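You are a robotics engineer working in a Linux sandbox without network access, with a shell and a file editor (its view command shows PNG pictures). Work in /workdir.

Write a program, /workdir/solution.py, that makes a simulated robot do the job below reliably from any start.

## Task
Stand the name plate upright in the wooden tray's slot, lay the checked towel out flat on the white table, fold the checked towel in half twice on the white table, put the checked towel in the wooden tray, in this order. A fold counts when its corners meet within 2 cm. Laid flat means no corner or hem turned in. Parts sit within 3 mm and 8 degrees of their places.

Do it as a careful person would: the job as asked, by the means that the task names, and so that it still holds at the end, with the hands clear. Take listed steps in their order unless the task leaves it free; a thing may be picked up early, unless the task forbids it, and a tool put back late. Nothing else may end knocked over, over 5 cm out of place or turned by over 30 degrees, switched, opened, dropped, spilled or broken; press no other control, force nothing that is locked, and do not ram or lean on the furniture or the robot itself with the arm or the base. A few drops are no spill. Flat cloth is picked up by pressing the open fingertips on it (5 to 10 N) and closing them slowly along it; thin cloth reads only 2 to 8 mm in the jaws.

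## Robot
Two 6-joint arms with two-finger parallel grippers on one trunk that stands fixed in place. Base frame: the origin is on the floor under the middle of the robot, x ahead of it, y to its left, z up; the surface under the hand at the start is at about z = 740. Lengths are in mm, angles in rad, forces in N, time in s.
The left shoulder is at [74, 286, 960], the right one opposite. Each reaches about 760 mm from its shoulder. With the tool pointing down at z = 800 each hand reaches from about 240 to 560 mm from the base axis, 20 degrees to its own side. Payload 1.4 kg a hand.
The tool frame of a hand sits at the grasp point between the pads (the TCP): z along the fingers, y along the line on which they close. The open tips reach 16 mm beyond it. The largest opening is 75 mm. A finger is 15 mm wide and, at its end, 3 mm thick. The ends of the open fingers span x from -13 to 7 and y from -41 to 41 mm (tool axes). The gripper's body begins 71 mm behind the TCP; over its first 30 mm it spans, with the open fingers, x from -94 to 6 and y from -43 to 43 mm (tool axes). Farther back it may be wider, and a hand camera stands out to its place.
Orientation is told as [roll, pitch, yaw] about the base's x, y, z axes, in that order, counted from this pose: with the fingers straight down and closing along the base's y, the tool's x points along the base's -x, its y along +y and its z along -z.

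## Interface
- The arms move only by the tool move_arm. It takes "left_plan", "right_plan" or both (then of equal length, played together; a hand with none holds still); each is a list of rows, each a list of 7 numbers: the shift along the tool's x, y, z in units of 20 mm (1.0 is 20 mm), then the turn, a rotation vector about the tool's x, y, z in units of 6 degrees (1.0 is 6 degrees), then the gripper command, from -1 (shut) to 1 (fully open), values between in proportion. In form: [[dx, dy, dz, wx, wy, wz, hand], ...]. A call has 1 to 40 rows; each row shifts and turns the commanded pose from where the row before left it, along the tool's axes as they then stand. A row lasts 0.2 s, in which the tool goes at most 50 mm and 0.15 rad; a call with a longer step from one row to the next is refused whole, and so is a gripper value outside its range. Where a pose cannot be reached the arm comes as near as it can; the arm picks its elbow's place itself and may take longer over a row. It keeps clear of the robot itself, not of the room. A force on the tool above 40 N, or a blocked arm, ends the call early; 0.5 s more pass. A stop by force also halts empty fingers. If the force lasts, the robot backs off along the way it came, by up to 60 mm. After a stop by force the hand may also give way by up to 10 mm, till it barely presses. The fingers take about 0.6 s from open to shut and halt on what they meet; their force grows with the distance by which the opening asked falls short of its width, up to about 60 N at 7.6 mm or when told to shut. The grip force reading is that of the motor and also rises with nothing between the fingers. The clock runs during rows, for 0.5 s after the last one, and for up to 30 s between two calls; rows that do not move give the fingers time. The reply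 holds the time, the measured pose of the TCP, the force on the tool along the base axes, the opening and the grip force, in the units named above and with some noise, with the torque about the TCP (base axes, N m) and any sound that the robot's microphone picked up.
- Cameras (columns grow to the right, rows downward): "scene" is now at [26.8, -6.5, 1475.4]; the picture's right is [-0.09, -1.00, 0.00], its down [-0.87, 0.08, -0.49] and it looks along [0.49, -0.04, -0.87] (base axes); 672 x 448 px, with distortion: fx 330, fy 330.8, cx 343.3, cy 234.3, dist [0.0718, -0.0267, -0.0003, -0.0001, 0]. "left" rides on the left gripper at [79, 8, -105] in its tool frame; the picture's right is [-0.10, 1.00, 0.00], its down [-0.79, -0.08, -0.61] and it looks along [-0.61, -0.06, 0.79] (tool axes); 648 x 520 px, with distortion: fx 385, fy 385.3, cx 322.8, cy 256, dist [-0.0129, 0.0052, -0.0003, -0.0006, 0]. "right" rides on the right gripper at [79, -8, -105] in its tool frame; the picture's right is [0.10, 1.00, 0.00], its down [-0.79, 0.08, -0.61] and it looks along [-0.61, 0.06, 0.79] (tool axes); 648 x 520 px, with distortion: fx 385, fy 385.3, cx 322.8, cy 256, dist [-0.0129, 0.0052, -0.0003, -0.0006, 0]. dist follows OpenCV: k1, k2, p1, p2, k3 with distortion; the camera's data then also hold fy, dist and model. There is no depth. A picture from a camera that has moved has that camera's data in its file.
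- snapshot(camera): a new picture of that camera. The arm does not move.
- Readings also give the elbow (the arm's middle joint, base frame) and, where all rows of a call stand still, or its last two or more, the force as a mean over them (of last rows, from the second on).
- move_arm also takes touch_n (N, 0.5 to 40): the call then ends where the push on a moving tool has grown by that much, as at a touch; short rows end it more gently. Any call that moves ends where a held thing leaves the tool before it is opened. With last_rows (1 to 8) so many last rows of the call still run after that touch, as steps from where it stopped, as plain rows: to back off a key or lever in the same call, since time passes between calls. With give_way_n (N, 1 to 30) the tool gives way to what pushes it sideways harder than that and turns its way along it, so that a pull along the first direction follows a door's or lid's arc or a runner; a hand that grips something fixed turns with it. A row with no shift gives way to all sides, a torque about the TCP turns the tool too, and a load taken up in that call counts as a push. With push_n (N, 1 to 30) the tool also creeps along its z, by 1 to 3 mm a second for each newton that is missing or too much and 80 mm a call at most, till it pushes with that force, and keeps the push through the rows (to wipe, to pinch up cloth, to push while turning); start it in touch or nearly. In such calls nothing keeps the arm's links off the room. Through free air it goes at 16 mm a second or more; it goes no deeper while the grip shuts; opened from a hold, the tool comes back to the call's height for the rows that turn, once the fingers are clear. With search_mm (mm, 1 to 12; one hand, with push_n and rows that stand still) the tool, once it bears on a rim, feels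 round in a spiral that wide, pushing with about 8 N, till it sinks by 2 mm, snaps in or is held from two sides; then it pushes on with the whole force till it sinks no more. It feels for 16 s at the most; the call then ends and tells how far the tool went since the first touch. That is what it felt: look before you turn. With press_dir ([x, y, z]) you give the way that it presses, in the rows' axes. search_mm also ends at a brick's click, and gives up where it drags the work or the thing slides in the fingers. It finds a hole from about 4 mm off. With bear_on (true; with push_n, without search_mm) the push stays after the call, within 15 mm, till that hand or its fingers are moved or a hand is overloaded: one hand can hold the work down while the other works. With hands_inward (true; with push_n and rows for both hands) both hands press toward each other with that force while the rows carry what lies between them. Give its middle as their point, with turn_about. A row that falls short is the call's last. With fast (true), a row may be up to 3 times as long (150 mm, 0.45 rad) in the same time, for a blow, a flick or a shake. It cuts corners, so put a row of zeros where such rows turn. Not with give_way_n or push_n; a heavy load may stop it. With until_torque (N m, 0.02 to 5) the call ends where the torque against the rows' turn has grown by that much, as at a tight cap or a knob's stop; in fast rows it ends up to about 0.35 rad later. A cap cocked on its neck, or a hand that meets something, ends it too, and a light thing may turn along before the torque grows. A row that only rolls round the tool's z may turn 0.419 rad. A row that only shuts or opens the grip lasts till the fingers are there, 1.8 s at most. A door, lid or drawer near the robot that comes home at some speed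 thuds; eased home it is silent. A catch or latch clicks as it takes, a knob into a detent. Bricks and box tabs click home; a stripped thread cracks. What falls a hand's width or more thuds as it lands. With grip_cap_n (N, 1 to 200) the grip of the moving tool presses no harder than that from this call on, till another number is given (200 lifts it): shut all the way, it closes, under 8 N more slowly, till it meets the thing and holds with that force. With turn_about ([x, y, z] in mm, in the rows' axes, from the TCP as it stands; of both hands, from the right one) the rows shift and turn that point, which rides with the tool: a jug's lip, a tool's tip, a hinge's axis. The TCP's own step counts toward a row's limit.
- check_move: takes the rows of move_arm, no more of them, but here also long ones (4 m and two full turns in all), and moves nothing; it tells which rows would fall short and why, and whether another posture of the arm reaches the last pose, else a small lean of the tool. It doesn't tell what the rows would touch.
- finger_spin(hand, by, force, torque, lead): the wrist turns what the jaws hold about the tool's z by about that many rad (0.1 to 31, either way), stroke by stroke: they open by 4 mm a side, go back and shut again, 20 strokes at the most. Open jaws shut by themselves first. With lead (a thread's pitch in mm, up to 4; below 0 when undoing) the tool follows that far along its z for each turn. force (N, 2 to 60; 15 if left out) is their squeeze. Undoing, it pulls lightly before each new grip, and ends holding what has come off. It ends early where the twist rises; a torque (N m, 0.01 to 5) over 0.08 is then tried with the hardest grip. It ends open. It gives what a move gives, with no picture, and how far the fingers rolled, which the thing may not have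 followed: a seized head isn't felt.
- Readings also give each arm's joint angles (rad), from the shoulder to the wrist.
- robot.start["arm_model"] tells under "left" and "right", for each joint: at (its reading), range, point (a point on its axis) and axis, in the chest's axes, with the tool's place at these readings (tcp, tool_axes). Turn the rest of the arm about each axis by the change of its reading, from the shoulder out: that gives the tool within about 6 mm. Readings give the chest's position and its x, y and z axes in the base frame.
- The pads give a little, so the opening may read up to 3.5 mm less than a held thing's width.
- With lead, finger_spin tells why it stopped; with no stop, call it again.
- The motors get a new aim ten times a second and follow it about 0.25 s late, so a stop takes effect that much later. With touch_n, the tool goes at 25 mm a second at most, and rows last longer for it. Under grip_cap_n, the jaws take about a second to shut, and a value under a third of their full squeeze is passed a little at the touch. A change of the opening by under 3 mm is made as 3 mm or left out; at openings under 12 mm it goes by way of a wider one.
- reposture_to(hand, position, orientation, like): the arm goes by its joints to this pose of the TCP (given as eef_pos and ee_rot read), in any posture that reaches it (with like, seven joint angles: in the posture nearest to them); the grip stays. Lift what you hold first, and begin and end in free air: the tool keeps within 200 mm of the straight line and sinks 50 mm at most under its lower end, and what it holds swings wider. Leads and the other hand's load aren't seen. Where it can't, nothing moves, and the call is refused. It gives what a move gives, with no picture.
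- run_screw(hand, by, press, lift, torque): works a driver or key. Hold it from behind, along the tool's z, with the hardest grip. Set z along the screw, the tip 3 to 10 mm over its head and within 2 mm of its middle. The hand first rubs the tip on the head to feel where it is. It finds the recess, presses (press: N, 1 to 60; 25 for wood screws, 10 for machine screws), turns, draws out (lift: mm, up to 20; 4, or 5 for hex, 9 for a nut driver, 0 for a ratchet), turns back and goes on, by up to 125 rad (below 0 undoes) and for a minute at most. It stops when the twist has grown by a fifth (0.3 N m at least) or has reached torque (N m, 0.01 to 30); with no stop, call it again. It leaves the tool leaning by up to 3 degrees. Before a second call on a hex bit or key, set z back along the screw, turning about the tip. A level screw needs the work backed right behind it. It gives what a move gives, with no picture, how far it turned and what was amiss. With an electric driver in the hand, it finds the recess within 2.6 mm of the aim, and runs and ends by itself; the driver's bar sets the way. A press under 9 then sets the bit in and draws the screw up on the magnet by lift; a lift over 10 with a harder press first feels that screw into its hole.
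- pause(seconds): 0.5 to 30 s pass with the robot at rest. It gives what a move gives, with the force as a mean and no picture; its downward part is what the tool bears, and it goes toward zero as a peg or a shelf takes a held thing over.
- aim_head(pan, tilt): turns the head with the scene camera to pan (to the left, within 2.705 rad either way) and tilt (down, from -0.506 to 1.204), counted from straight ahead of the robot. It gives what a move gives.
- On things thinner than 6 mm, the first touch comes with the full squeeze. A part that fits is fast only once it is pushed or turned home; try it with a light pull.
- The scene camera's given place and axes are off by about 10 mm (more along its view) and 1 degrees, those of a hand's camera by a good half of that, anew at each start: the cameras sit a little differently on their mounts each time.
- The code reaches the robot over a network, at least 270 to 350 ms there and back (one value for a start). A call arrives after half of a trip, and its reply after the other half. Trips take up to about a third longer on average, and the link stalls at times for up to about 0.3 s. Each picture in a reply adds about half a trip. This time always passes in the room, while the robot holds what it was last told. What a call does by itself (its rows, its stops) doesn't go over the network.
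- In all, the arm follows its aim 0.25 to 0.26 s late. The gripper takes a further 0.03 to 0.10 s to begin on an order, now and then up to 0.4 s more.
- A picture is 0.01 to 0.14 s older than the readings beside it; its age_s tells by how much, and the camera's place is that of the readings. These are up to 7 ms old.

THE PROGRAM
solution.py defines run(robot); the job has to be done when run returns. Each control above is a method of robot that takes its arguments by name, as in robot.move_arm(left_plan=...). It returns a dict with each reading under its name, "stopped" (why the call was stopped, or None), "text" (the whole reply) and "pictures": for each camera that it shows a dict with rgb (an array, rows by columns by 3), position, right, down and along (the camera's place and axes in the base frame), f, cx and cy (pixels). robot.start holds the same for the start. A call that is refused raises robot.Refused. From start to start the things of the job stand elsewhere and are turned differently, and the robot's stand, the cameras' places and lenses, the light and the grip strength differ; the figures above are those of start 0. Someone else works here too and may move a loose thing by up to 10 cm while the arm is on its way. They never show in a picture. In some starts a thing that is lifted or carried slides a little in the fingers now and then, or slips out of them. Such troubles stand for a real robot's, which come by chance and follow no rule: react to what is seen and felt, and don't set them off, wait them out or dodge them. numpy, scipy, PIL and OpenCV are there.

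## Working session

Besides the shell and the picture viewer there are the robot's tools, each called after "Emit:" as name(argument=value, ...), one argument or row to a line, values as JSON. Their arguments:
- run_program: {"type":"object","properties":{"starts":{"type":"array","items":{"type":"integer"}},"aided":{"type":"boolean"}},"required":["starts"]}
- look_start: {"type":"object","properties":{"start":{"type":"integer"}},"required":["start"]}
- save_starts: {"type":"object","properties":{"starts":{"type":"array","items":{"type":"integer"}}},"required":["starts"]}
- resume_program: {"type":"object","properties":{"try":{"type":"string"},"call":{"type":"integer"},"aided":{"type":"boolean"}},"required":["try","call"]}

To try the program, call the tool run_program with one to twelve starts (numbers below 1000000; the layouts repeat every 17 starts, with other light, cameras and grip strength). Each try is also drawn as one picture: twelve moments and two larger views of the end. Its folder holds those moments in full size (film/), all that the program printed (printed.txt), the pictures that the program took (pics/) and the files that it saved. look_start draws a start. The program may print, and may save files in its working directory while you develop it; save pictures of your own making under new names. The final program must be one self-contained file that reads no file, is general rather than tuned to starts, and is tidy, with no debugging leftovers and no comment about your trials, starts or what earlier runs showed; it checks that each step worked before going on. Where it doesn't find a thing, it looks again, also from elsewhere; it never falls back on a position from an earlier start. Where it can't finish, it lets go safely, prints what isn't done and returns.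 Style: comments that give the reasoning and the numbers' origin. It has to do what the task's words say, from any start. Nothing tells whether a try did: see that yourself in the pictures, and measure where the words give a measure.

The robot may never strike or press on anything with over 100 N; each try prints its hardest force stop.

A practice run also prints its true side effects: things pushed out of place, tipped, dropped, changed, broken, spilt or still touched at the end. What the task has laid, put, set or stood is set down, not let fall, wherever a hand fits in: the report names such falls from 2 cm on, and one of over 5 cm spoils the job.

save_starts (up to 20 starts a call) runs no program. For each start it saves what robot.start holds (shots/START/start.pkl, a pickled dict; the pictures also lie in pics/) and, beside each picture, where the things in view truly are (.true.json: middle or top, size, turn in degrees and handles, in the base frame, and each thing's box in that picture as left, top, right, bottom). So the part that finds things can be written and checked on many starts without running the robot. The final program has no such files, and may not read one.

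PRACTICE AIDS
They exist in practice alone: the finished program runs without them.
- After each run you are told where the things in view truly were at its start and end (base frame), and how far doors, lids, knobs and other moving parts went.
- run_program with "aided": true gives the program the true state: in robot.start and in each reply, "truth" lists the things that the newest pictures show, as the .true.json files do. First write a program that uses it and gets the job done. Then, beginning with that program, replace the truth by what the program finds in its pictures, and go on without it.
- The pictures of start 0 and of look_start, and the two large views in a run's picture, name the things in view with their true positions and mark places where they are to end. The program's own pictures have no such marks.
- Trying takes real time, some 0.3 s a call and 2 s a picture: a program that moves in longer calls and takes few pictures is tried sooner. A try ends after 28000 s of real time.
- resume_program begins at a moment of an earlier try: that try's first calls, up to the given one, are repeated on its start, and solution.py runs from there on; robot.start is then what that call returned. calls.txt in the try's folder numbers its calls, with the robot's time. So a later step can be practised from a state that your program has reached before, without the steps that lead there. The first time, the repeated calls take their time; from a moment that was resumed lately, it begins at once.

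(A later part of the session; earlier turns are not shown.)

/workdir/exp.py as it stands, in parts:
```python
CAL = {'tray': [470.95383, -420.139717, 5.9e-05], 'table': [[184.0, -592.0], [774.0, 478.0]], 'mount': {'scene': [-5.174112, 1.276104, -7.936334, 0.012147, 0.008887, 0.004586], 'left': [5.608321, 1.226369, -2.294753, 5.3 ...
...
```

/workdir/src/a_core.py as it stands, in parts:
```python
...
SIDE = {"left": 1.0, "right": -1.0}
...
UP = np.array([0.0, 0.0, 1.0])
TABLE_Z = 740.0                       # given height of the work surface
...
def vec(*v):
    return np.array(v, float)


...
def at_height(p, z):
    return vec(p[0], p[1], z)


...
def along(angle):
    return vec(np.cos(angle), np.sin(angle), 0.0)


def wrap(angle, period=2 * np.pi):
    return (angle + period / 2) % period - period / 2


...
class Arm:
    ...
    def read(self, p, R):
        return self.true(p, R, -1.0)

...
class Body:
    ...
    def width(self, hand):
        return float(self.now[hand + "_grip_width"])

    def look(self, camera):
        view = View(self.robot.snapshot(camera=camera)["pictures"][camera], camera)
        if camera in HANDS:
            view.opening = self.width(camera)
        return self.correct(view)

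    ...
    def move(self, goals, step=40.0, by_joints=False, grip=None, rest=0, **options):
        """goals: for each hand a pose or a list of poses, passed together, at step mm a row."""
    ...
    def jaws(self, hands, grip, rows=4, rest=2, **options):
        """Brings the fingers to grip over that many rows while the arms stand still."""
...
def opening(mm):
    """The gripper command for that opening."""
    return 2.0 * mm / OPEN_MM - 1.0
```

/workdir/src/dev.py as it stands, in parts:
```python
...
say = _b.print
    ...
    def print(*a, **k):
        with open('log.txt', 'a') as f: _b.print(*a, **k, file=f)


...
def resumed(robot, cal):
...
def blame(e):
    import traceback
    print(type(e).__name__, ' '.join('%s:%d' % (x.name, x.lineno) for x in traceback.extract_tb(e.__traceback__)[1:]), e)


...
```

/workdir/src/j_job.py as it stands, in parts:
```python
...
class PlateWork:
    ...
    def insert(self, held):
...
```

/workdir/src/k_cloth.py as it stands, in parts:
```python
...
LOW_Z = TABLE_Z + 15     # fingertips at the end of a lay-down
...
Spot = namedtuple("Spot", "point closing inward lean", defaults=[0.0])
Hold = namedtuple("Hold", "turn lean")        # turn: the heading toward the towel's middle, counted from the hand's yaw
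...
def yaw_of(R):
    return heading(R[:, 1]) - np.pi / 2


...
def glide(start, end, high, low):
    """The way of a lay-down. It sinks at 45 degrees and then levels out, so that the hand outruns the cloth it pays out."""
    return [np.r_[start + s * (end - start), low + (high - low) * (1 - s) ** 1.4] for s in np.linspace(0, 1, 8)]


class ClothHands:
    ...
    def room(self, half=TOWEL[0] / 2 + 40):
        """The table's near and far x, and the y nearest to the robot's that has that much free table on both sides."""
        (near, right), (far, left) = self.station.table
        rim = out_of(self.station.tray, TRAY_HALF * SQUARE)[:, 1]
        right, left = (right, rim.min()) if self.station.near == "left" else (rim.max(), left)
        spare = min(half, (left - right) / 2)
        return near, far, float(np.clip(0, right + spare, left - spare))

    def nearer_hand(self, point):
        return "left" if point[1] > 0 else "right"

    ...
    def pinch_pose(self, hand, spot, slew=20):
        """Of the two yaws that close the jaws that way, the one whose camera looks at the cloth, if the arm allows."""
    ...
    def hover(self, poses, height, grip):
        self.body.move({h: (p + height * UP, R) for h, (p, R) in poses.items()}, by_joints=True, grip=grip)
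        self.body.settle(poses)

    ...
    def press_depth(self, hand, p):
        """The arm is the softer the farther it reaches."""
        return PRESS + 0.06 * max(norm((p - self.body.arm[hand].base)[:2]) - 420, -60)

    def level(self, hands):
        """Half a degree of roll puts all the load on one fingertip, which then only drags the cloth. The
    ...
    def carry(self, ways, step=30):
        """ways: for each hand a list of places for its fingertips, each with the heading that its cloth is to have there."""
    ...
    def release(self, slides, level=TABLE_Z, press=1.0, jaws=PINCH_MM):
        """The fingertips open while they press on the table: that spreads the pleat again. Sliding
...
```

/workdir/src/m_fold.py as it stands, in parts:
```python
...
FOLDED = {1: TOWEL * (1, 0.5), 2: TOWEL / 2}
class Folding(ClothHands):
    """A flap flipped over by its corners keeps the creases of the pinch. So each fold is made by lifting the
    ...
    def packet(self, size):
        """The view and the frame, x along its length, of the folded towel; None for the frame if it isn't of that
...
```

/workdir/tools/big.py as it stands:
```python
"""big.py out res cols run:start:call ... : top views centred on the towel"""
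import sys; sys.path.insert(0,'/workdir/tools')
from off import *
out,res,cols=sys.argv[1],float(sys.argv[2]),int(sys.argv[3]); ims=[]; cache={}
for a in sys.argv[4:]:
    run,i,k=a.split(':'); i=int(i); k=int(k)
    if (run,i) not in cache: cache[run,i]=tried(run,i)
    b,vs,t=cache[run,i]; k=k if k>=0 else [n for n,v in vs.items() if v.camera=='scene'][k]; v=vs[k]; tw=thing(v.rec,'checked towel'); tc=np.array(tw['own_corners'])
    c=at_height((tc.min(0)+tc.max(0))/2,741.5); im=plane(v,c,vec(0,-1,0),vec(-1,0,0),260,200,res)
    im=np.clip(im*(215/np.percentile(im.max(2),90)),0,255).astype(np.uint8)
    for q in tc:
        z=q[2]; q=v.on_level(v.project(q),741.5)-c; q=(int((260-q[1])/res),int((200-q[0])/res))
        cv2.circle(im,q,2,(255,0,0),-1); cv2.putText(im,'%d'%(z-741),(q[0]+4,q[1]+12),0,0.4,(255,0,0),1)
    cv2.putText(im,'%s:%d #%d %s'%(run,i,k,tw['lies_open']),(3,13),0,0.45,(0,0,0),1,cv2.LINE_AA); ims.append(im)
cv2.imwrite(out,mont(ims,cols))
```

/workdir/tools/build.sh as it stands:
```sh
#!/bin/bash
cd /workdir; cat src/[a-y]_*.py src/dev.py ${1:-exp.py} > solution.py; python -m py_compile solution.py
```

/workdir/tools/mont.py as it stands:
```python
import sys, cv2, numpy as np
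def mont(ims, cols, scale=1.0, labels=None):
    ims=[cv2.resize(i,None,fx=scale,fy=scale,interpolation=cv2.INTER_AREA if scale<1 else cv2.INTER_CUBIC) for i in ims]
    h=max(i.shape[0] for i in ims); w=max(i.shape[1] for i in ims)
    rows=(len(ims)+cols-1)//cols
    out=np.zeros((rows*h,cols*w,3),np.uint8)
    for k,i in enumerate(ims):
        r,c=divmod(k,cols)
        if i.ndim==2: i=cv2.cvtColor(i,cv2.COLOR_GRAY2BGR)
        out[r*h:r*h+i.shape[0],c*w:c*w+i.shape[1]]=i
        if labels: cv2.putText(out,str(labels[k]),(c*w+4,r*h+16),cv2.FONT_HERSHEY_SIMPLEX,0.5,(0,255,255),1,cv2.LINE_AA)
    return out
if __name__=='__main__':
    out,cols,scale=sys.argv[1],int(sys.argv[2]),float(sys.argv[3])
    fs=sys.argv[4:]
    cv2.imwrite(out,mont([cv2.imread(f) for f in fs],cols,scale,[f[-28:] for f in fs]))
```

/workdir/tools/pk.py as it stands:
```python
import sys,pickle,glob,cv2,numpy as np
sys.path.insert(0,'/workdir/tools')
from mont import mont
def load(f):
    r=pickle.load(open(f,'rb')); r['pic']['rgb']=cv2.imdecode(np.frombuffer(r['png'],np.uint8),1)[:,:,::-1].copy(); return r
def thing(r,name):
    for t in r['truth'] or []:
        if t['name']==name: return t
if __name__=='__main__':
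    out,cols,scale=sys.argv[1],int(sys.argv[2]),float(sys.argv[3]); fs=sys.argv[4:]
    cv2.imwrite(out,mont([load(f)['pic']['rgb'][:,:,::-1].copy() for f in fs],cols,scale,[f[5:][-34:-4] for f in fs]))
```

View /workdir/tmp/a.png

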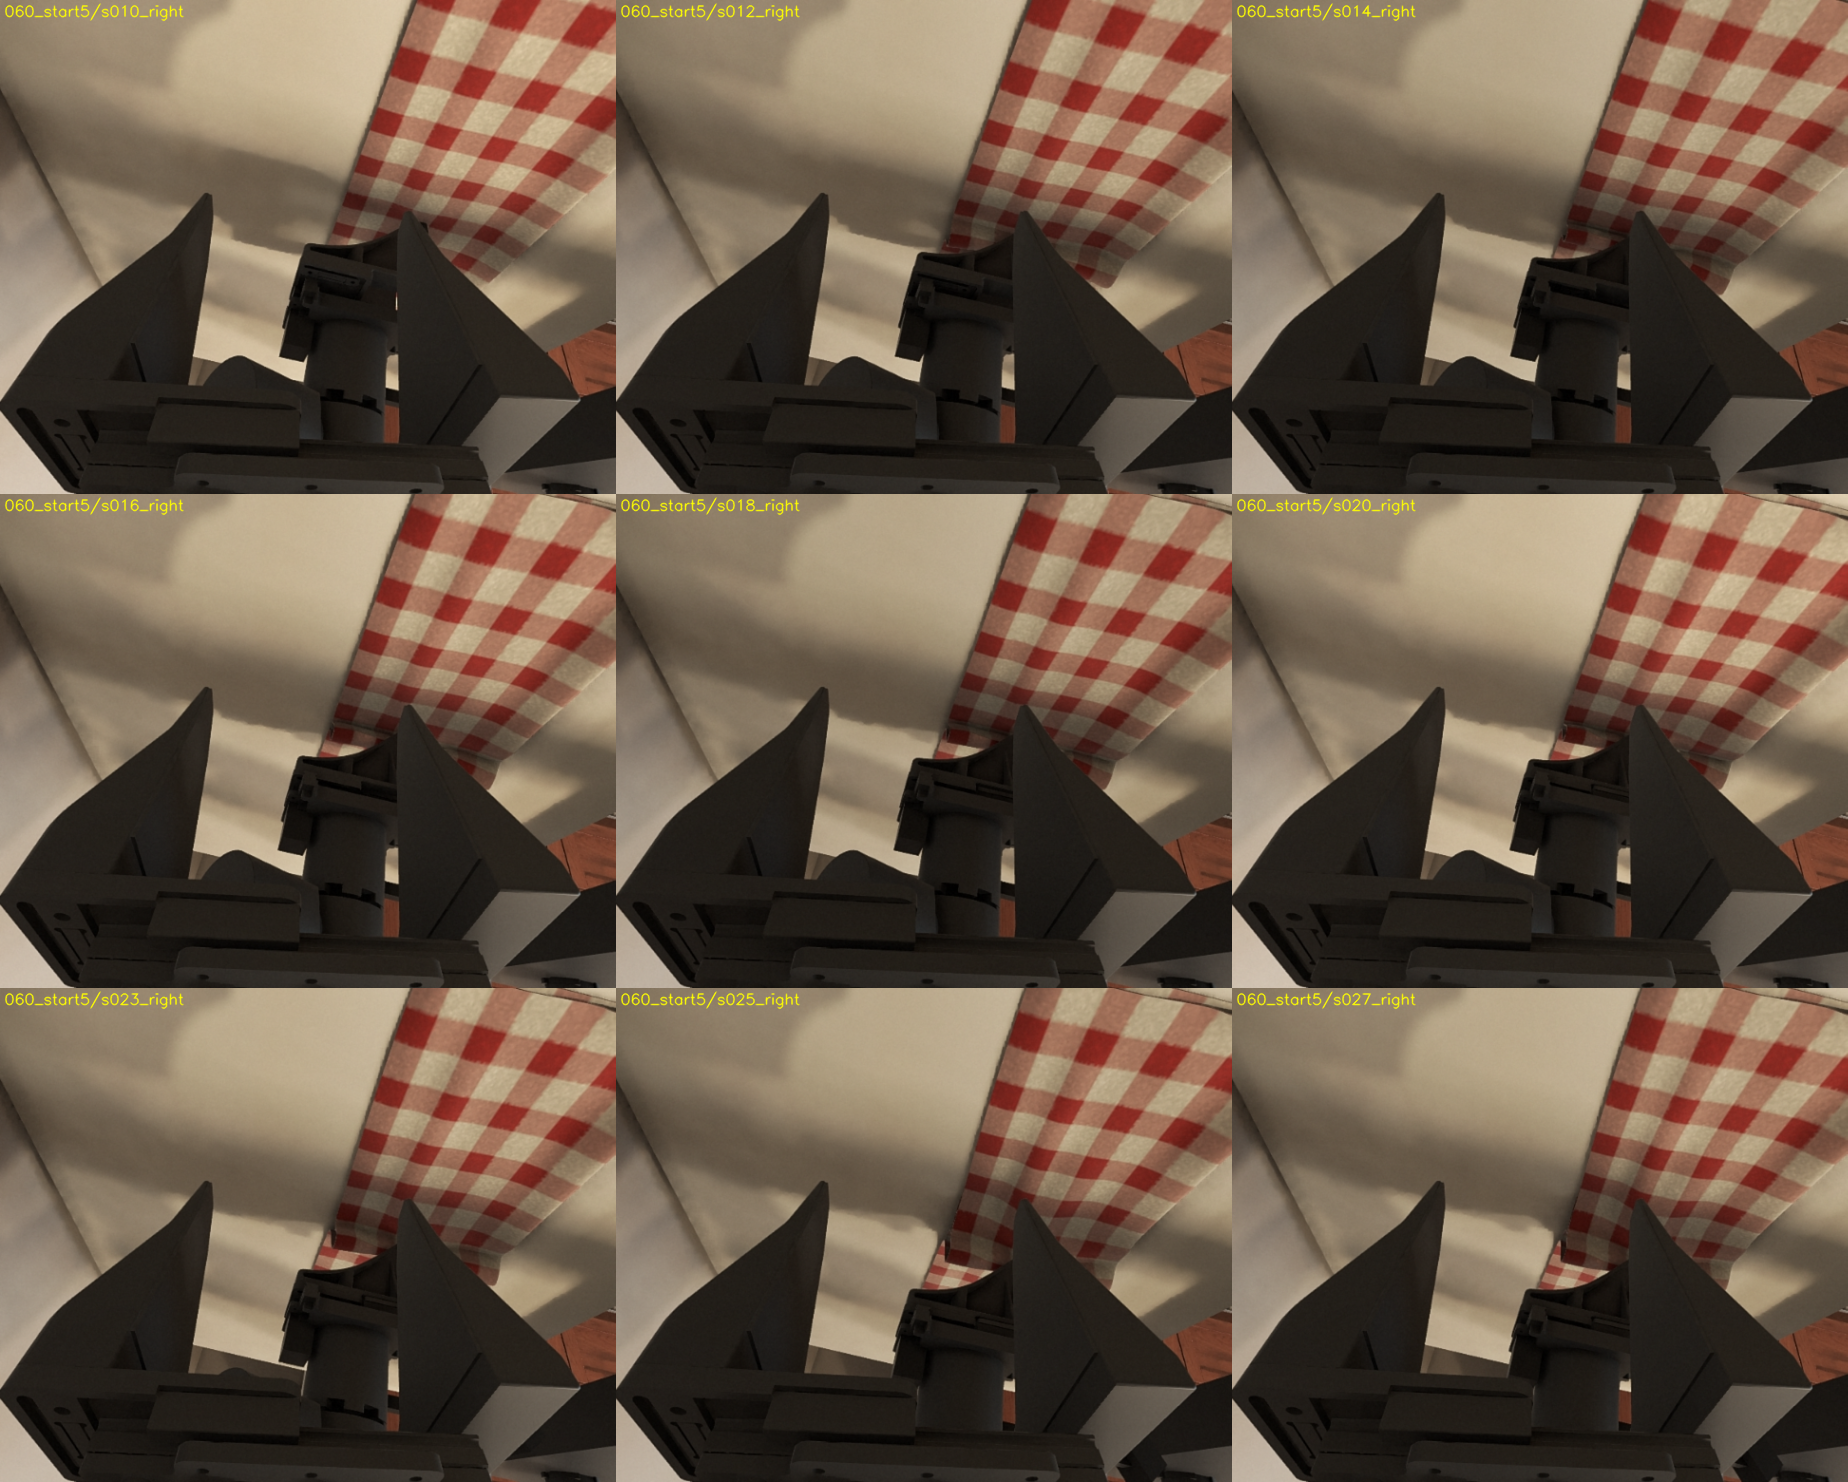

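```bash
cd /workdir; ls runs/056_start4 runs/056_start4/film; python - <<'E'
import sys; sys.path.insert(0,'tools')
from pk import load
import glob
for f in sorted(glob.glob('runs/059_start5/s*.pkl')): print(f[-14:],load(f)['state'].get('left_grip_width'))
E
cat runs/056_start4/calls.txt | tail -42 | awk '{printf "%s:%s ",$1,$2}'
```

```text
runs/056_start4:
cal.pkl
calls.txt
film
film.png
log.txt
pics
printed.txt
s002_scene.pkl
s004_left.pkl
s006_left.pkl
s020_scene.pkl
s022_right.pkl
s024_right.pkl
s038_scene.pkl
solution.py

runs/056_start4/film:
00_433s.png
01_434s.png
02_434s.png
03_436s.png
04_460s.png
05_482s.png
06_482s.png
07_509s.png
08_536s.png
09_536s.png
10_536s.png
11_537s.png
s002_scene.pkl 51.9
/s004_left.pkl 74.9
/s006_left.pkl 74.9
/s015_left.pkl 8.6
/s017_left.pkl 8.6
/s019_left.pkl 2.3
s020_scene.pkl 2.3
/s022_left.pkl 2.3
/s026_left.pkl 74.5
s028_scene.pkl 74.5
181:427.1 182:429.0 183:433.5 184:433.9 185:435.5 186:435.9 187:440.4 188:440.8 189:442.9 190:443.2 191:445.1 192:447.4 193:448.8 194:450.2 195:455.0 196:456.6 197:459.9 198:469.0 199:471.4 200:472.9 201:475.5 202:477.4 203:481.7 204:482.1 205:487.0 206:487.4 207:489.6 208:489.9 209:492.0 210:494.4 211:495.8 212:497.1 213:498.2 214:507.2 215:508.7 216:512.4 217:521.4 218:522.7 219:529.9 220:531.6 221:536.0 222:536.4 
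```

View /workdir/runs/059_start5/film.png

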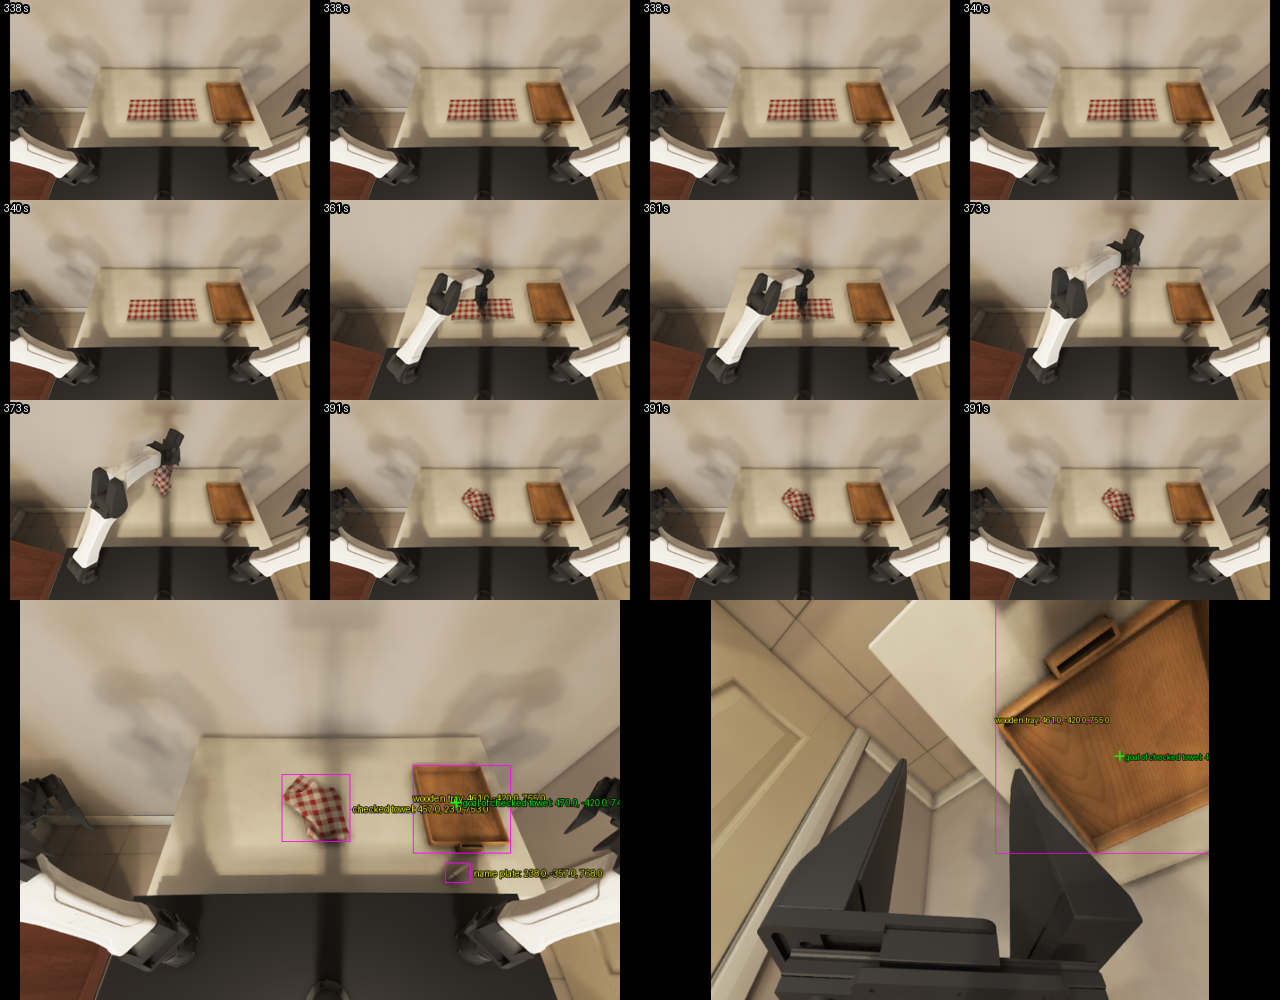

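```bash
cd /workdir; cat > tmp/e.py <<'E'
def run(robot):
    r,s=resumed(robot,CAL); f=Folding(s); b=s.body
    JAWS=V.get('jaws',44); OFF=V.get('off',8.8); AHEAD=V.get('ahead',0); out=[]
    try:
        top,frame=f.packet(FOLDED[1])
        hand, ahead = f.nearer_hand(frame), wrap(frame[2] + np.pi / 2, np.pi)
        point=frame[:2]+(SIDE[hand]*OFF*along(ahead+np.pi/2)+AHEAD*along(ahead))[:2]+V.get('shift',(-2,-2))
        spot=Spot(point, frame[2], ahead)
        p,R=pose=f.pinch_pose(hand,spot,30)
        f.hover({hand:pose},25,opening(JAWS))
        d=V.get('press',f.press_depth(hand,p))
        b.move({hand:[(p+12*UP,R),(p-d*UP,R)]},step=9,rest=1); f.level([hand])
        if 'cap' in V: b.jaws([hand],-1.0,rows=V.get('rows',int(JAWS/8)),grip_cap_n=V['cap'])
        else: b.jaws([hand],-1.0,rows=V.get('rows',int(JAWS/8)))
        b.jaws([hand],-1.0,rows=1,rest=1); out.append(b.width(hand))
        for k,(w,dx,dz) in enumerate(V.get('regrip',[])):
            if b.width(hand)<4.5 and not V.get('always'): break
            b.look(hand)
            b.move({hand:(p+4*UP,R)},step=9); b.jaws([hand],opening(w),rows=2,rest=1)
            b.move({hand:[(p+6*UP+dx*along(ahead),R),(p+dz*UP+dx*along(ahead),R)]},step=9); p=p+dx*along(ahead)
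            b.jaws([hand],-1.0,rows=3,rest=3); out.append(b.width(hand))
        f.holds[hand]=Hold(ahead-yaw_of(R),0.0); b.look(hand); point=p[:2]
        near, _, y = f.room(FOLDED[2][1] / 2 + 70)
        end, height = vec(max(near + 70, 345), y), TABLE_Z + FOLDED[2][0]
        above, way = at_height(point, height + 30), glide(end + (FOLDED[2][0] + 55, 0), end, height + 10, LOW_Z)
        f.carry({hand:[(at_height(point,TABLE_Z+110),ahead)]},step=20); b.look(hand); out.append(b.width(hand))
        f.carry({hand:[(above,ahead)]+[(tip, -SIDE[hand] * np.pi / 2) for tip in [above, way[0] + 15 * UP]]},step=20); b.look(hand); b.look('scene'); out.append(b.width(hand))
        f.carry({hand: [(tip, -SIDE[hand] * np.pi / 2) for tip in way]}, step=20); b.look(hand)
        f.release({hand: vec(-JAWS / 2, 0, 0)}, jaws=JAWS); b.look(hand)
        f.packet(FOLDED[2])
    except Exception as e: blame(e); say(repr(e))
    say(V,out,open('log.txt').read().split('\n')[-2])
E
cat > tools/v.sh <<'E'
#!/bin/bash
cd /workdir; (cat tmp/cal$1.py; echo "V=dict($2)"; cat tmp/e.py) > exp.py; tools/build.sh
E
chmod +x tools/v.sh; tools/v.sh 57_5 "jaws=44"
```

```text
(no output)
```

Emit:
resume_program(
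  try="057_start5",
  call=152,
  aided=true,
)

```text
start 5: the program ran to its end; ended at 382 s after 21 calls; force stops 0; side effects: none; picture: runs/061_start5/film.png
truly, at the start (base frame, mm): name plate middle [238.0, -357.0, 768.0], turned -58.0 degrees; checked towel middle [447.0, 238.0, 759.0], its own corners [[408.0, 245.0, 741.0], [339.0, 164.0, 770.0], [445.0, 144.0, 741.0], [608.0, 287.0, 741.0]], 30% lying open; white table top [480.0, -55.0, 740.0], turned -90.0 degrees; linen tray top [470.0, -420.0, 746.0], turned -90.0 degrees; wooden tray middle [461.0, -420.0, 755.0], turned -90.0 degrees
truly, at the end (base frame, mm): name plate middle [238.0, -357.0, 768.0], turned -58.0 degrees; checked towel middle [439.0, 8.0, 745.0], its own corners [[543.0, -75.0, 741.0], [558.0, -63.0, 741.0], [534.0, -63.0, 744.0], [538.0, -58.0, 748.0]], 27% lying open; white table top [480.0, -55.0, 740.0], turned -90.0 degrees; linen tray top [470.0, -420.0, 746.0], turned -90.0 degrees; wooden tray middle [461.0, -420.0, 755.0], turned -90.0 degrees
{'jaws': 44} [3.5, 3.5, 3.5] #21 t382 FOLD [446.   5.] 2.0 [233. 169.] 24 true 94,-83,0 110,-71,0 86,-71,3 90,-66,7 gaps [19, 7, 19, 24, 15, 21]
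```

```bash
cd /workdir; tools/v.sh 57_5 "jaws=67,regrip=[(26,18,-4),(26,-36,-4)]"
```

```text
(no output)
```

Emit:
resume_program(
  try="057_start5",
  call=152,
  aided=true,
)

```text
start 5: the program ran to its end; ended at 396 s after 27 calls; force stops 0; side effects: none; picture: runs/062_start5/film.png
truly, at the start (base frame, mm): name plate middle [238.0, -357.0, 768.0], turned -58.0 degrees; checked towel middle [447.0, 238.0, 759.0], its own corners [[408.0, 245.0, 741.0], [339.0, 164.0, 770.0], [445.0, 144.0, 741.0], [608.0, 287.0, 741.0]], 30% lying open; white table top [480.0, -55.0, 740.0], turned -90.0 degrees; linen tray top [470.0, -420.0, 746.0], turned -90.0 degrees; wooden tray middle [461.0, -420.0, 755.0], turned -90.0 degrees
truly, at the end (base frame, mm): name plate middle [238.0, -357.0, 768.0], turned -58.0 degrees; checked towel middle [444.0, 15.0, 749.0], its own corners [[528.0, -64.0, 742.0], [569.0, -36.0, 741.0], [540.0, -52.0, 741.0], [538.0, -60.0, 744.0]], 25% lying open; white table top [480.0, -55.0, 740.0], turned -90.0 degrees; linen tray top [470.0, -420.0, 746.0], turned -90.0 degrees; wooden tray middle [461.0, -420.0, 755.0], turned -90.0 degrees
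{'jaws': 67, 'regrip': [(26, 18, -4), (26, -36, -4)]} [8.2, 3.1, 3.1, 3.1] #27 t396 FOLD [450.  15.] -2.0 [233. 160.] 24 true 81,-76,1 121,-46,0 92,-63,0 91,-71,3 gaps [49, 8, 10, 33, 17, 39]
```

```bash
cd /workdir; python tools/pk.py tmp/a.png 7 0.44 $(ls runs/061*/s*.pkl | tail -7) $(ls runs/062*/s*.pkl | tail -7) && echo ok
```

```text
ok
```

View /workdir/tmp/a.png

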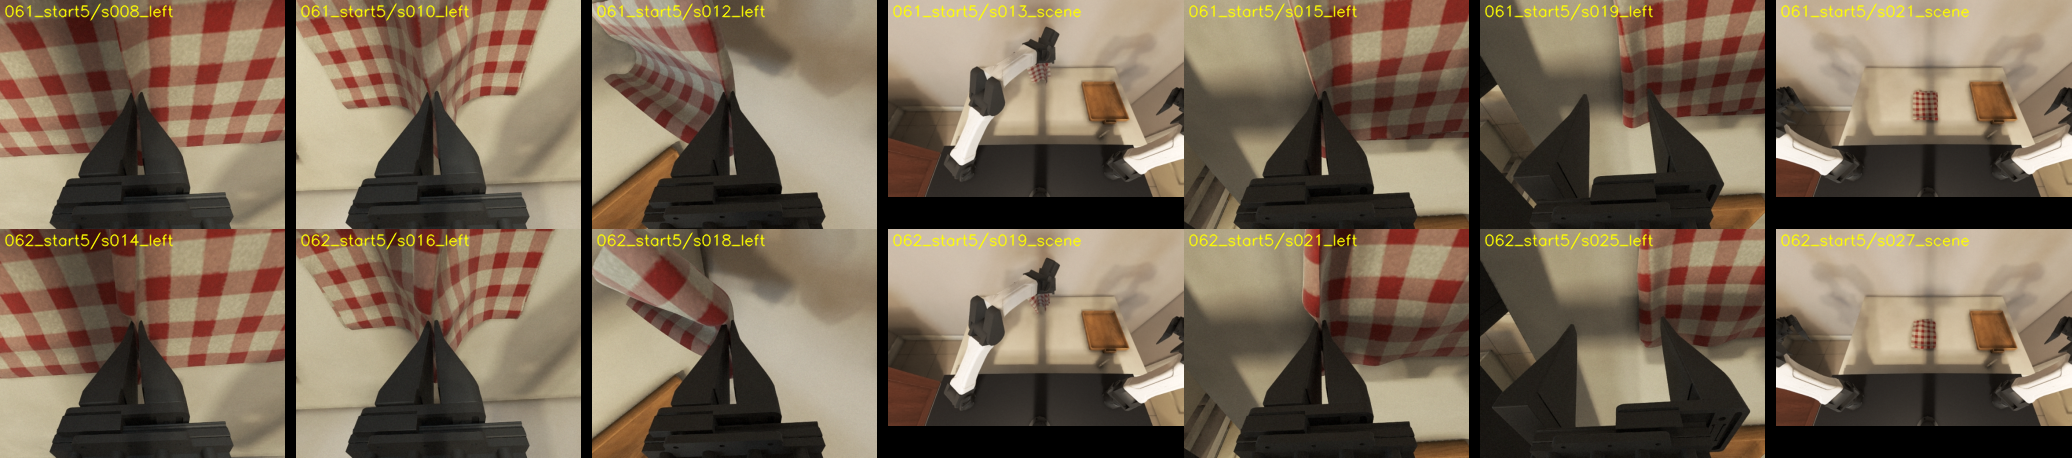

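```bash
cd /workdir; cat > tools/cs.py <<'E'
"""cs.py runs...: true corners at every picture, relative to their mean"""
import sys,glob; sys.path.insert(0,'/workdir/tools')
from pk import load,thing
import numpy as np
for run in sys.argv[1:]:
    for f in sorted(glob.glob(f'runs/{run}*/s*.pkl')):
        r=load(f); t=thing(r,'checked towel')
        if t:
            c=np.array(t['own_corners']); s=r['state']; h=r['cam'] if r['cam']!='scene' else 'left'
            print(f[5:8],f[-14:-4].strip('/'),'  '.join('%4d,%4d,%3d'%(q[0],q[1],q[2]-741) for q in c),np.round(s[h+'_eef_pos']),s[h+'_grip_width'])
E
python tools/cs.py 061 062; python tools/big.py tmp/a.png 0.8 3 057:5:152 061:5:21 062:5:27; python tools/pk.py tmp/b.png 3 1 runs/061*/s012* runs/061*/s015* runs/061*/s019*; python - <<'E'
import cv2,numpy as np
a=cv2.imread('tmp/a.png'); b=cv2.imread('tmp/b.png'); w=max(a.shape[1],b.shape[1])
cv2.imwrite('tmp/a.png',np.vstack([np.pad(x,((0,0),(0,w-x.shape[1]),(0,0))) for x in (a,b)]))
E
```

```text
061 s002_scene  500,-213,  1   497,-212,  0   488, 222,  0   494, 217,  2 [248. 521. 976.] 51.9
061 s008_left  500,-202,  1   497,-201,  0   489, 201,  0   495, 196,  2 [428.  10. 758.] 3.5
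061 s010_left  508,-147,  1   505,-146,  0   496, 137,  0   502, 133,  3 [428.  10. 864.] 3.5
061 s012_left  567, -45, 30   586, -60, 29   618, -82, 65   631, -75, 70 [606.   4. 996.] 3.5
061 s013_scene  578, -51, 28   597, -61, 27   626, -82, 64   638, -75, 70 [606.   4. 996.] 3.5
061 s015_left  550, -76,  0   560, -65,  0   536, -64,  4   539, -59,  7 [352.   2. 774.] 3.5
061 s019_left  543, -75,  0   558, -63,  0   534, -63,  3   538, -58,  7 [328.   4. 816.] 51.9
061 s021_scene  543, -75,  0   558, -63,  0   534, -63,  3   538, -58,  7 [253. 522. 980.] 51.9
062 s002_scene  500,-213,  1   497,-212,  0   488, 222,  0   494, 217,  2 [248. 521. 976.] 51.9
062 s009_left  499,-187,  1   496,-191,  1   487, 200,  0   493, 196,  2 [426.   9. 758.] 8.2
062 s014_left  502,-188,  0   496,-196,  1   489, 201,  0   495, 197,  2 [442.  10. 759.] 3.1
062 s016_left  516,-133,  0   510,-142,  1   511, 140,  0   517, 135,  1 [442.  11. 859.] 3.1
062 s018_left  587, -47, 37   611, -52, 20   622, -68, 58   633, -78, 71 [602.   2. 991.] 3.1
062 s019_scene  601, -51, 36   626, -55, 21   633, -68, 58   643, -78, 72 [602.   2. 991.] 3.1
062 s021_left  513, -67,  0   556, -42,  0   527, -56,  0   528, -64,  2 [351.  -2. 774.] 3.1
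062 s025_left  528, -64,  1   569, -36,  0   540, -52,  0   538, -60,  3 [313.   5. 813.] 74.5
062 s027_scene  528, -64,  1   569, -36,  0   540, -52,  0   538, -60,  3 [251. 523. 978.] 74.5
```

View /workdir/tmp/a.png

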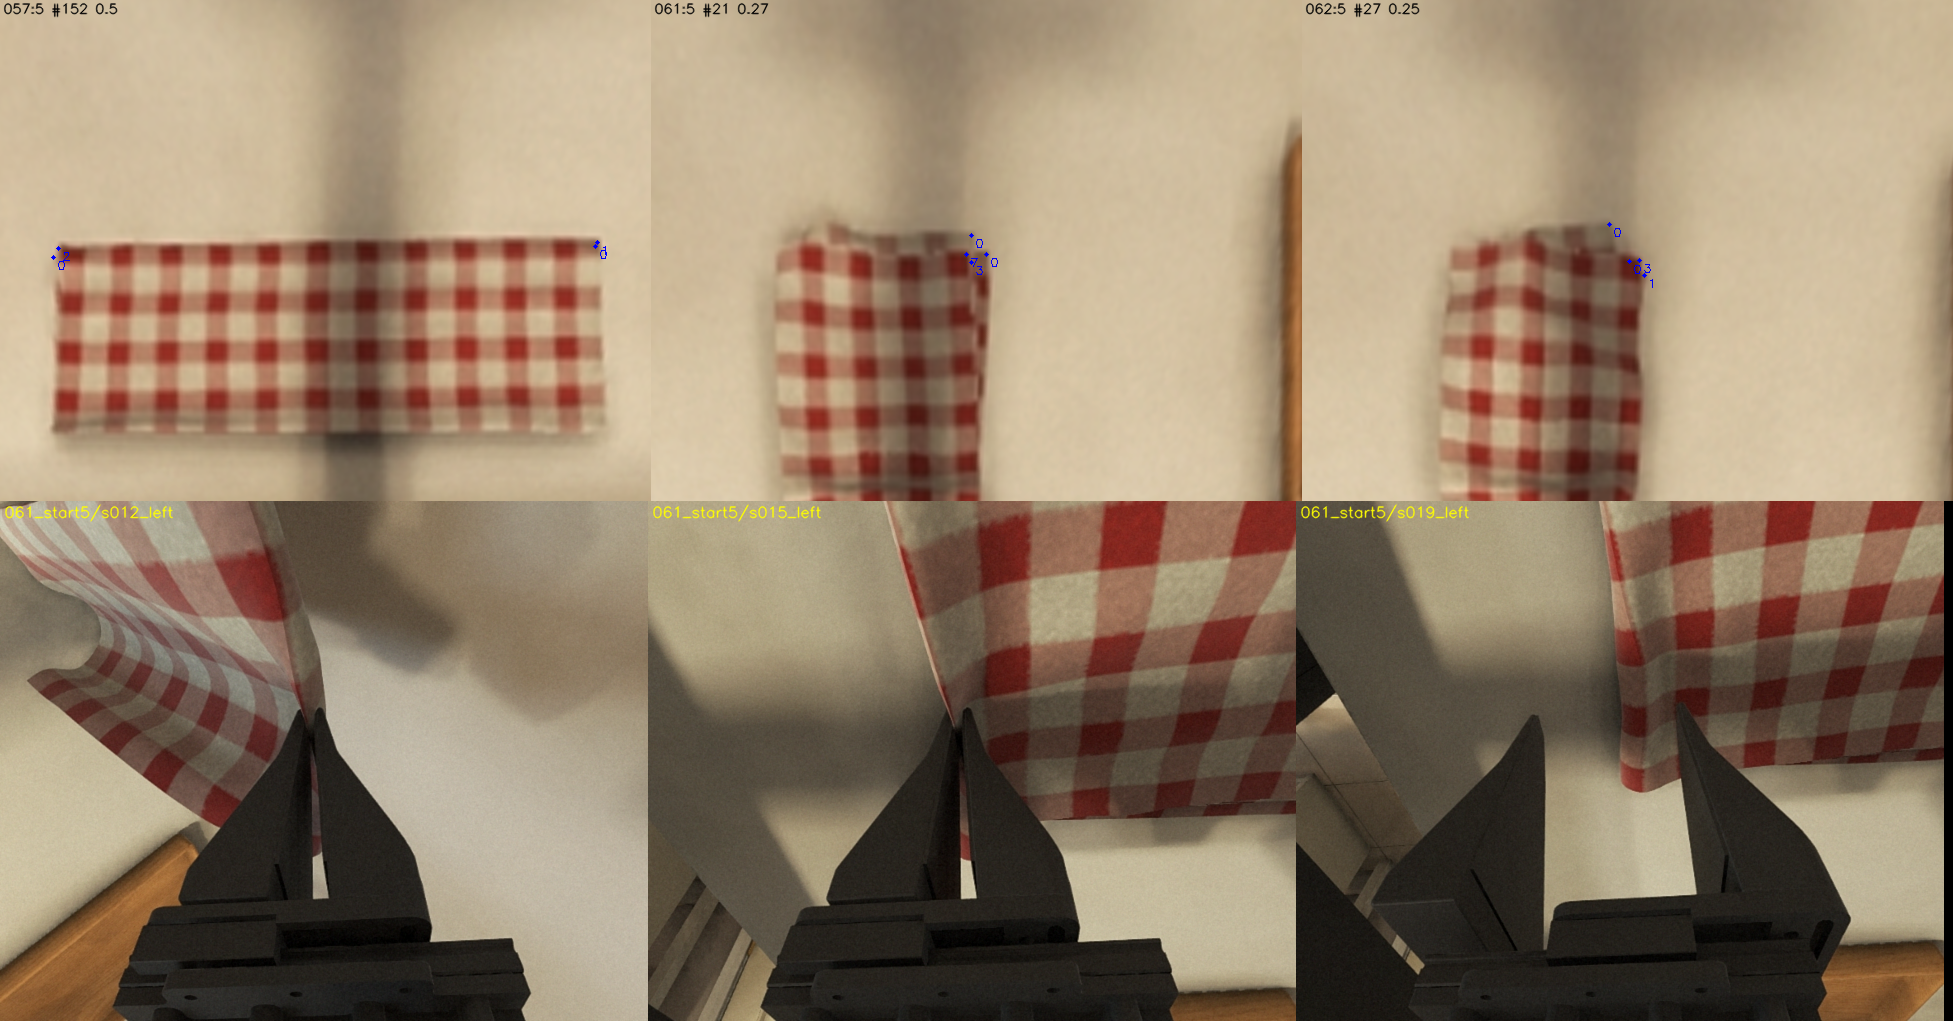

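```bash
cd /workdir; cat > tmp/e.py <<'E'
def run(robot):
    r,s=resumed(robot,CAL); f=Folding(s); b=s.body
    JAWS=V.get('jaws',44); OFF=V.get('off',8.8); AHEAD=V.get('ahead',0); out=[]; W=V.get('way',-1)
    try:
        top,frame=f.packet(FOLDED[1])
        hand, ahead = f.nearer_hand(frame), wrap(frame[2] + np.pi / 2, np.pi)
        point=frame[:2]+(-W*OFF*along(ahead+np.pi/2)+AHEAD*along(ahead))[:2]+V.get('shift',(-2,-2))
        spot=Spot(point, frame[2], ahead)
        p,R=pose=f.pinch_pose(hand,spot,30)
        f.hover({hand:pose},25,opening(JAWS))
        d=V.get('press',f.press_depth(hand,p))
        b.move({hand:[(p+12*UP,R),(p-d*UP,R)]},step=9,rest=1); f.level([hand])
        b.jaws([hand],-1.0,rows=V.get('rows',int(JAWS/8)))
        b.jaws([hand],-1.0,rows=1,rest=1); out.append(b.width(hand))
        for k,(w,dx,dz) in enumerate(V.get('regrip',[(26,18,-4),(26,-36,-4)])):
            if b.width(hand)<4.5 and not V.get('always'): break
            b.look(hand)
            b.move({hand:(p+4*UP,R)},step=9); b.jaws([hand],opening(w),rows=2,rest=1)
            b.move({hand:[(p+6*UP+dx*along(ahead),R),(p+dz*UP+dx*along(ahead),R)]},step=9); p=p+dx*along(ahead)
            b.jaws([hand],-1.0,rows=3,rest=3); out.append(b.width(hand))
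        f.holds[hand]=Hold(ahead-yaw_of(R),0.0); b.look(hand); point=p[:2]
        x=420; height=TABLE_Z+232; run=V.get('run',275); y0=(-20 if W>0 else 220)
        way = glide(vec(x,y0),vec(x,y0+W*run), height, LOW_Z)
        if V.get('steep'): way=[np.r_[x,y0+W*a,TABLE_Z+z] for a,z in V['steep']]
        f.carry({hand:[(at_height(point,height+15),ahead),(way[0]+15*UP,0.0)]},step=20); b.now=r.pause(seconds=1.5); b.look(hand); b.look('scene'); out.append(b.width(hand))
        f.carry({hand: [(tip, 0.0) for tip in way]}, step=V.get('step',20)); b.look(hand)
        f.release({hand: vec(0,W*V.get('slide',JAWS / 2), 0)}, jaws=JAWS,press=V.get('rp',1.0)); b.look(hand)
        f.packet(FOLDED[2])
    except Exception as e: blame(e); say(repr(e))
    say(V,out,open('log.txt').read().split('\n')[-2])
E
tools/v.sh 57_5 "jaws=44"
```

```text
(no output)
```

Emit:
resume_program(
  try="057_start5",
  call=152,
  aided=true,
)

```text
start 5: the program ran to its end; ended at 382 s after 20 calls; force stops 0; side effects: none; picture: runs/063_start5/film.png
truly, at the start (base frame, mm): name plate middle [238.0, -357.0, 768.0], turned -58.0 degrees; checked towel middle [447.0, 238.0, 759.0], its own corners [[408.0, 245.0, 741.0], [339.0, 164.0, 770.0], [445.0, 144.0, 741.0], [608.0, 287.0, 741.0]], 30% lying open; white table top [480.0, -55.0, 740.0], turned -90.0 degrees; linen tray top [470.0, -420.0, 746.0], turned -90.0 degrees; wooden tray middle [461.0, -420.0, 755.0], turned -90.0 degrees
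truly, at the end (base frame, mm): name plate middle [238.0, -357.0, 768.0], turned -58.0 degrees; checked towel middle [423.0, 39.0, 744.0], its own corners [[500.0, 148.0, 741.0], [488.0, 161.0, 741.0], [493.0, 137.0, 745.0], [489.0, 139.0, 748.0]], 27% lying open; white table top [480.0, -55.0, 740.0], turned -90.0 degrees; linen tray top [470.0, -420.0, 746.0], turned -90.0 degrees; wooden tray middle [461.0, -420.0, 755.0], turned -90.0 degrees
{'jaws': 44} [3.5, 3.5] #20 t381 FOLD [430.  41.] 92.0 [226. 163.] 20 true 103,-74,0 117,-62,0 92,-66,4 94,-62,7 gaps [17, 5, 15, 24, 13, 23]
```

```bash
cd /workdir; tools/v.sh 57_5 "jaws=50,off=0"
```

```text
(no output)
```

Emit:
resume_program(
  try="057_start5",
  call=152,
  aided=true,
)

```text
start 5: the program ran to its end; ended at 387 s after 20 calls; force stops 0; side effects: none; picture: runs/064_start5/film.png
truly, at the start (base frame, mm): name plate middle [238.0, -357.0, 768.0], turned -58.0 degrees; checked towel middle [447.0, 238.0, 759.0], its own corners [[408.0, 245.0, 741.0], [339.0, 164.0, 770.0], [445.0, 144.0, 741.0], [608.0, 287.0, 741.0]], 30% lying open; white table top [480.0, -55.0, 740.0], turned -90.0 degrees; linen tray top [470.0, -420.0, 746.0], turned -90.0 degrees; wooden tray middle [461.0, -420.0, 755.0], turned -90.0 degrees
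truly, at the end (base frame, mm): name plate middle [238.0, -357.0, 768.0], turned -58.0 degrees; checked towel middle [416.0, 70.0, 751.0], its own corners [[512.0, 125.0, 741.0], [405.0, 49.0, 741.0], [363.0, 221.0, 741.0], [510.0, 144.0, 742.0]], 30% lying open; white table top [480.0, -55.0, 740.0], turned -90.0 degrees; linen tray top [470.0, -420.0, 746.0], turned -90.0 degrees; wooden tray middle [461.0, -420.0, 755.0], turned -90.0 degrees
{'jaws': 50, 'off': 0} [2.0, 2.0] #20 t387 FOLD [411.  70.] -96.0 [273. 232.] 15 true -64,95,0 21,-3,0 -145,-61,0 -83,91,1 gaps [131, 165, 19, 177, 177, 141]
```

```bash
cd /workdir; tools/v.sh 57_5 "jaws=44,way=1,steep=[(0,232),(10,200),(60,150),(110,100),(160,55),(200,25),(215,15)],step=12,rp=0.3"
```

```text
(no output)
```

Emit:
resume_program(
  try="057_start5",
  call=152,
  aided=true,
)

```text
start 5: the program ran to its end; ended at 378 s after 20 calls; force stops 0; side effects: none; picture: runs/065_start5/film.png
truly, at the start (base frame, mm): name plate middle [238.0, -357.0, 768.0], turned -58.0 degrees; checked towel middle [447.0, 238.0, 759.0], its own corners [[408.0, 245.0, 741.0], [339.0, 164.0, 770.0], [445.0, 144.0, 741.0], [608.0, 287.0, 741.0]], 30% lying open; white table top [480.0, -55.0, 740.0], turned -90.0 degrees; linen tray top [470.0, -420.0, 746.0], turned -90.0 degrees; wooden tray middle [461.0, -420.0, 755.0], turned -90.0 degrees
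truly, at the end (base frame, mm): name plate middle [238.0, -357.0, 768.0], turned -58.0 degrees; checked towel middle [413.0, 116.0, 753.0], its own corners [[483.0, 11.0, 741.0], [452.0, 6.0, 741.0], [468.0, 50.0, 741.0], [460.0, 100.0, 741.0]], 22% lying open; white table top [480.0, -55.0, 740.0], turned -90.0 degrees; linen tray top [470.0, -420.0, 746.0], turned -90.0 degrees; wooden tray middle [461.0, -420.0, 755.0], turned -90.0 degrees
{'jaws': 44, 'way': 1, 'steep': [(0, 232), (10, 200), (60, 150), (110, 100), (160, 55), (200, 25), (215, 15)], 'step': 12, 'rp': 0.3} [2.3, 2.3] #20 t378 FOLD [423. 118.] -95.0 [193. 162.] 11 true 101,69,0 108,38,0 63,51,0 14,38,0 gaps [31, 50, 91, 46, 41, 94]
```

```bash
cd /workdir; python tools/cs.py 063 064 065; python tools/pk.py tmp/a.png 6 0.5 $(ls runs/063*/s*.pkl | tail -6) $(ls runs/064*/s*.pkl | tail -6) $(ls runs/065*/s*.pkl | tail -6) && echo ok
```

```text
063 s002_scene  500,-213,  1   497,-212,  0   488, 222,  0   494, 217,  2 [248. 521. 976.] 51.9
063 s008_left  499,-201,  1   496,-200,  0   488, 203,  0   494, 198,  2 [428.  10. 758.] 3.5
063 s011_left  501, 193, 40   501, 209, 35   505, 245, 70   497, 259, 73 [ 419.  220. 1004.] 3.5
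063 s012_scene  499, 187, 41   500, 204, 35   506, 240, 69   498, 254, 73 [ 419.  220. 1004.] 3.5
063 s014_left  502, 142,  0   491, 156,  0   495, 131,  4   491, 134,  7 [422. -54. 776.] 3.5
063 s018_left  500, 148,  0   488, 161,  0   493, 137,  4   489, 139,  7 [420. -73. 813.] 52.3
063 s020_scene  500, 148,  0   488, 161,  0   493, 137,  4   489, 139,  7 [251. 523. 980.] 52.3
064 s002_scene  500,-213,  1   497,-212,  0   488, 222,  0   494, 217,  2 [248. 521. 976.] 51.9
064 s008_left  502,-196,  0   496,-203,  1   487, 214,  0   495, 202,  2 [429.   0. 758.] 2.0
064 s011_left  491, 190, 50   385, 113,  1   415, 264,  0   499, 256, 55 [ 420.  221. 1003.] 2.0
064 s012_scene  493, 194, 50   385, 113,  1   415, 264,  0   497, 261, 55 [ 420.  221. 1003.] 2.0
064 s014_left  512, 123,  0   404,  51,  0   369, 227,  0   511, 141,  1 [421. -53. 778.] 2.0
064 s018_left  512, 125,  0   405,  49,  0   363, 221,  0   510, 144,  1 [420. -76. 814.] 57.7
064 s020_scene  512, 125,  0   405,  49,  0   363, 221,  0   510, 144,  1 [248. 521. 980.] 57.7
065 s002_scene  500,-213,  1   497,-212,  0   488, 222,  0   494, 217,  2 [248. 521. 976.] 51.9
065 s008_left  492,-195,  1   490,-195,  0   480, 206,  0   488, 195,  0 [429. -10. 758.] 2.3
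065 s011_left  499, -47, 76   475, -27, 53   472,  -3, 25   484,  26, 46 [ 418.  -17. 1007.] 2.3
065 s012_scene  500, -47, 76   475, -30, 53   473,  -6, 24   485,  23, 45 [ 418.  -17. 1007.] 2.3
065 s014_left  480,  12,  0   450,   9,  0   468,  47,  1   461,  97,  0 [424. 194. 776.] 2.3
065 s018_left  483,  11,  0   452,   6,  0   468,  50,  0   460, 100,  0 [419. 215. 816.] 52.3
065 s020_scene  483,  11,  0   452,   6,  0   468,  50,  0   460, 100,  0 [249. 521. 978.] 52.3
ok
```

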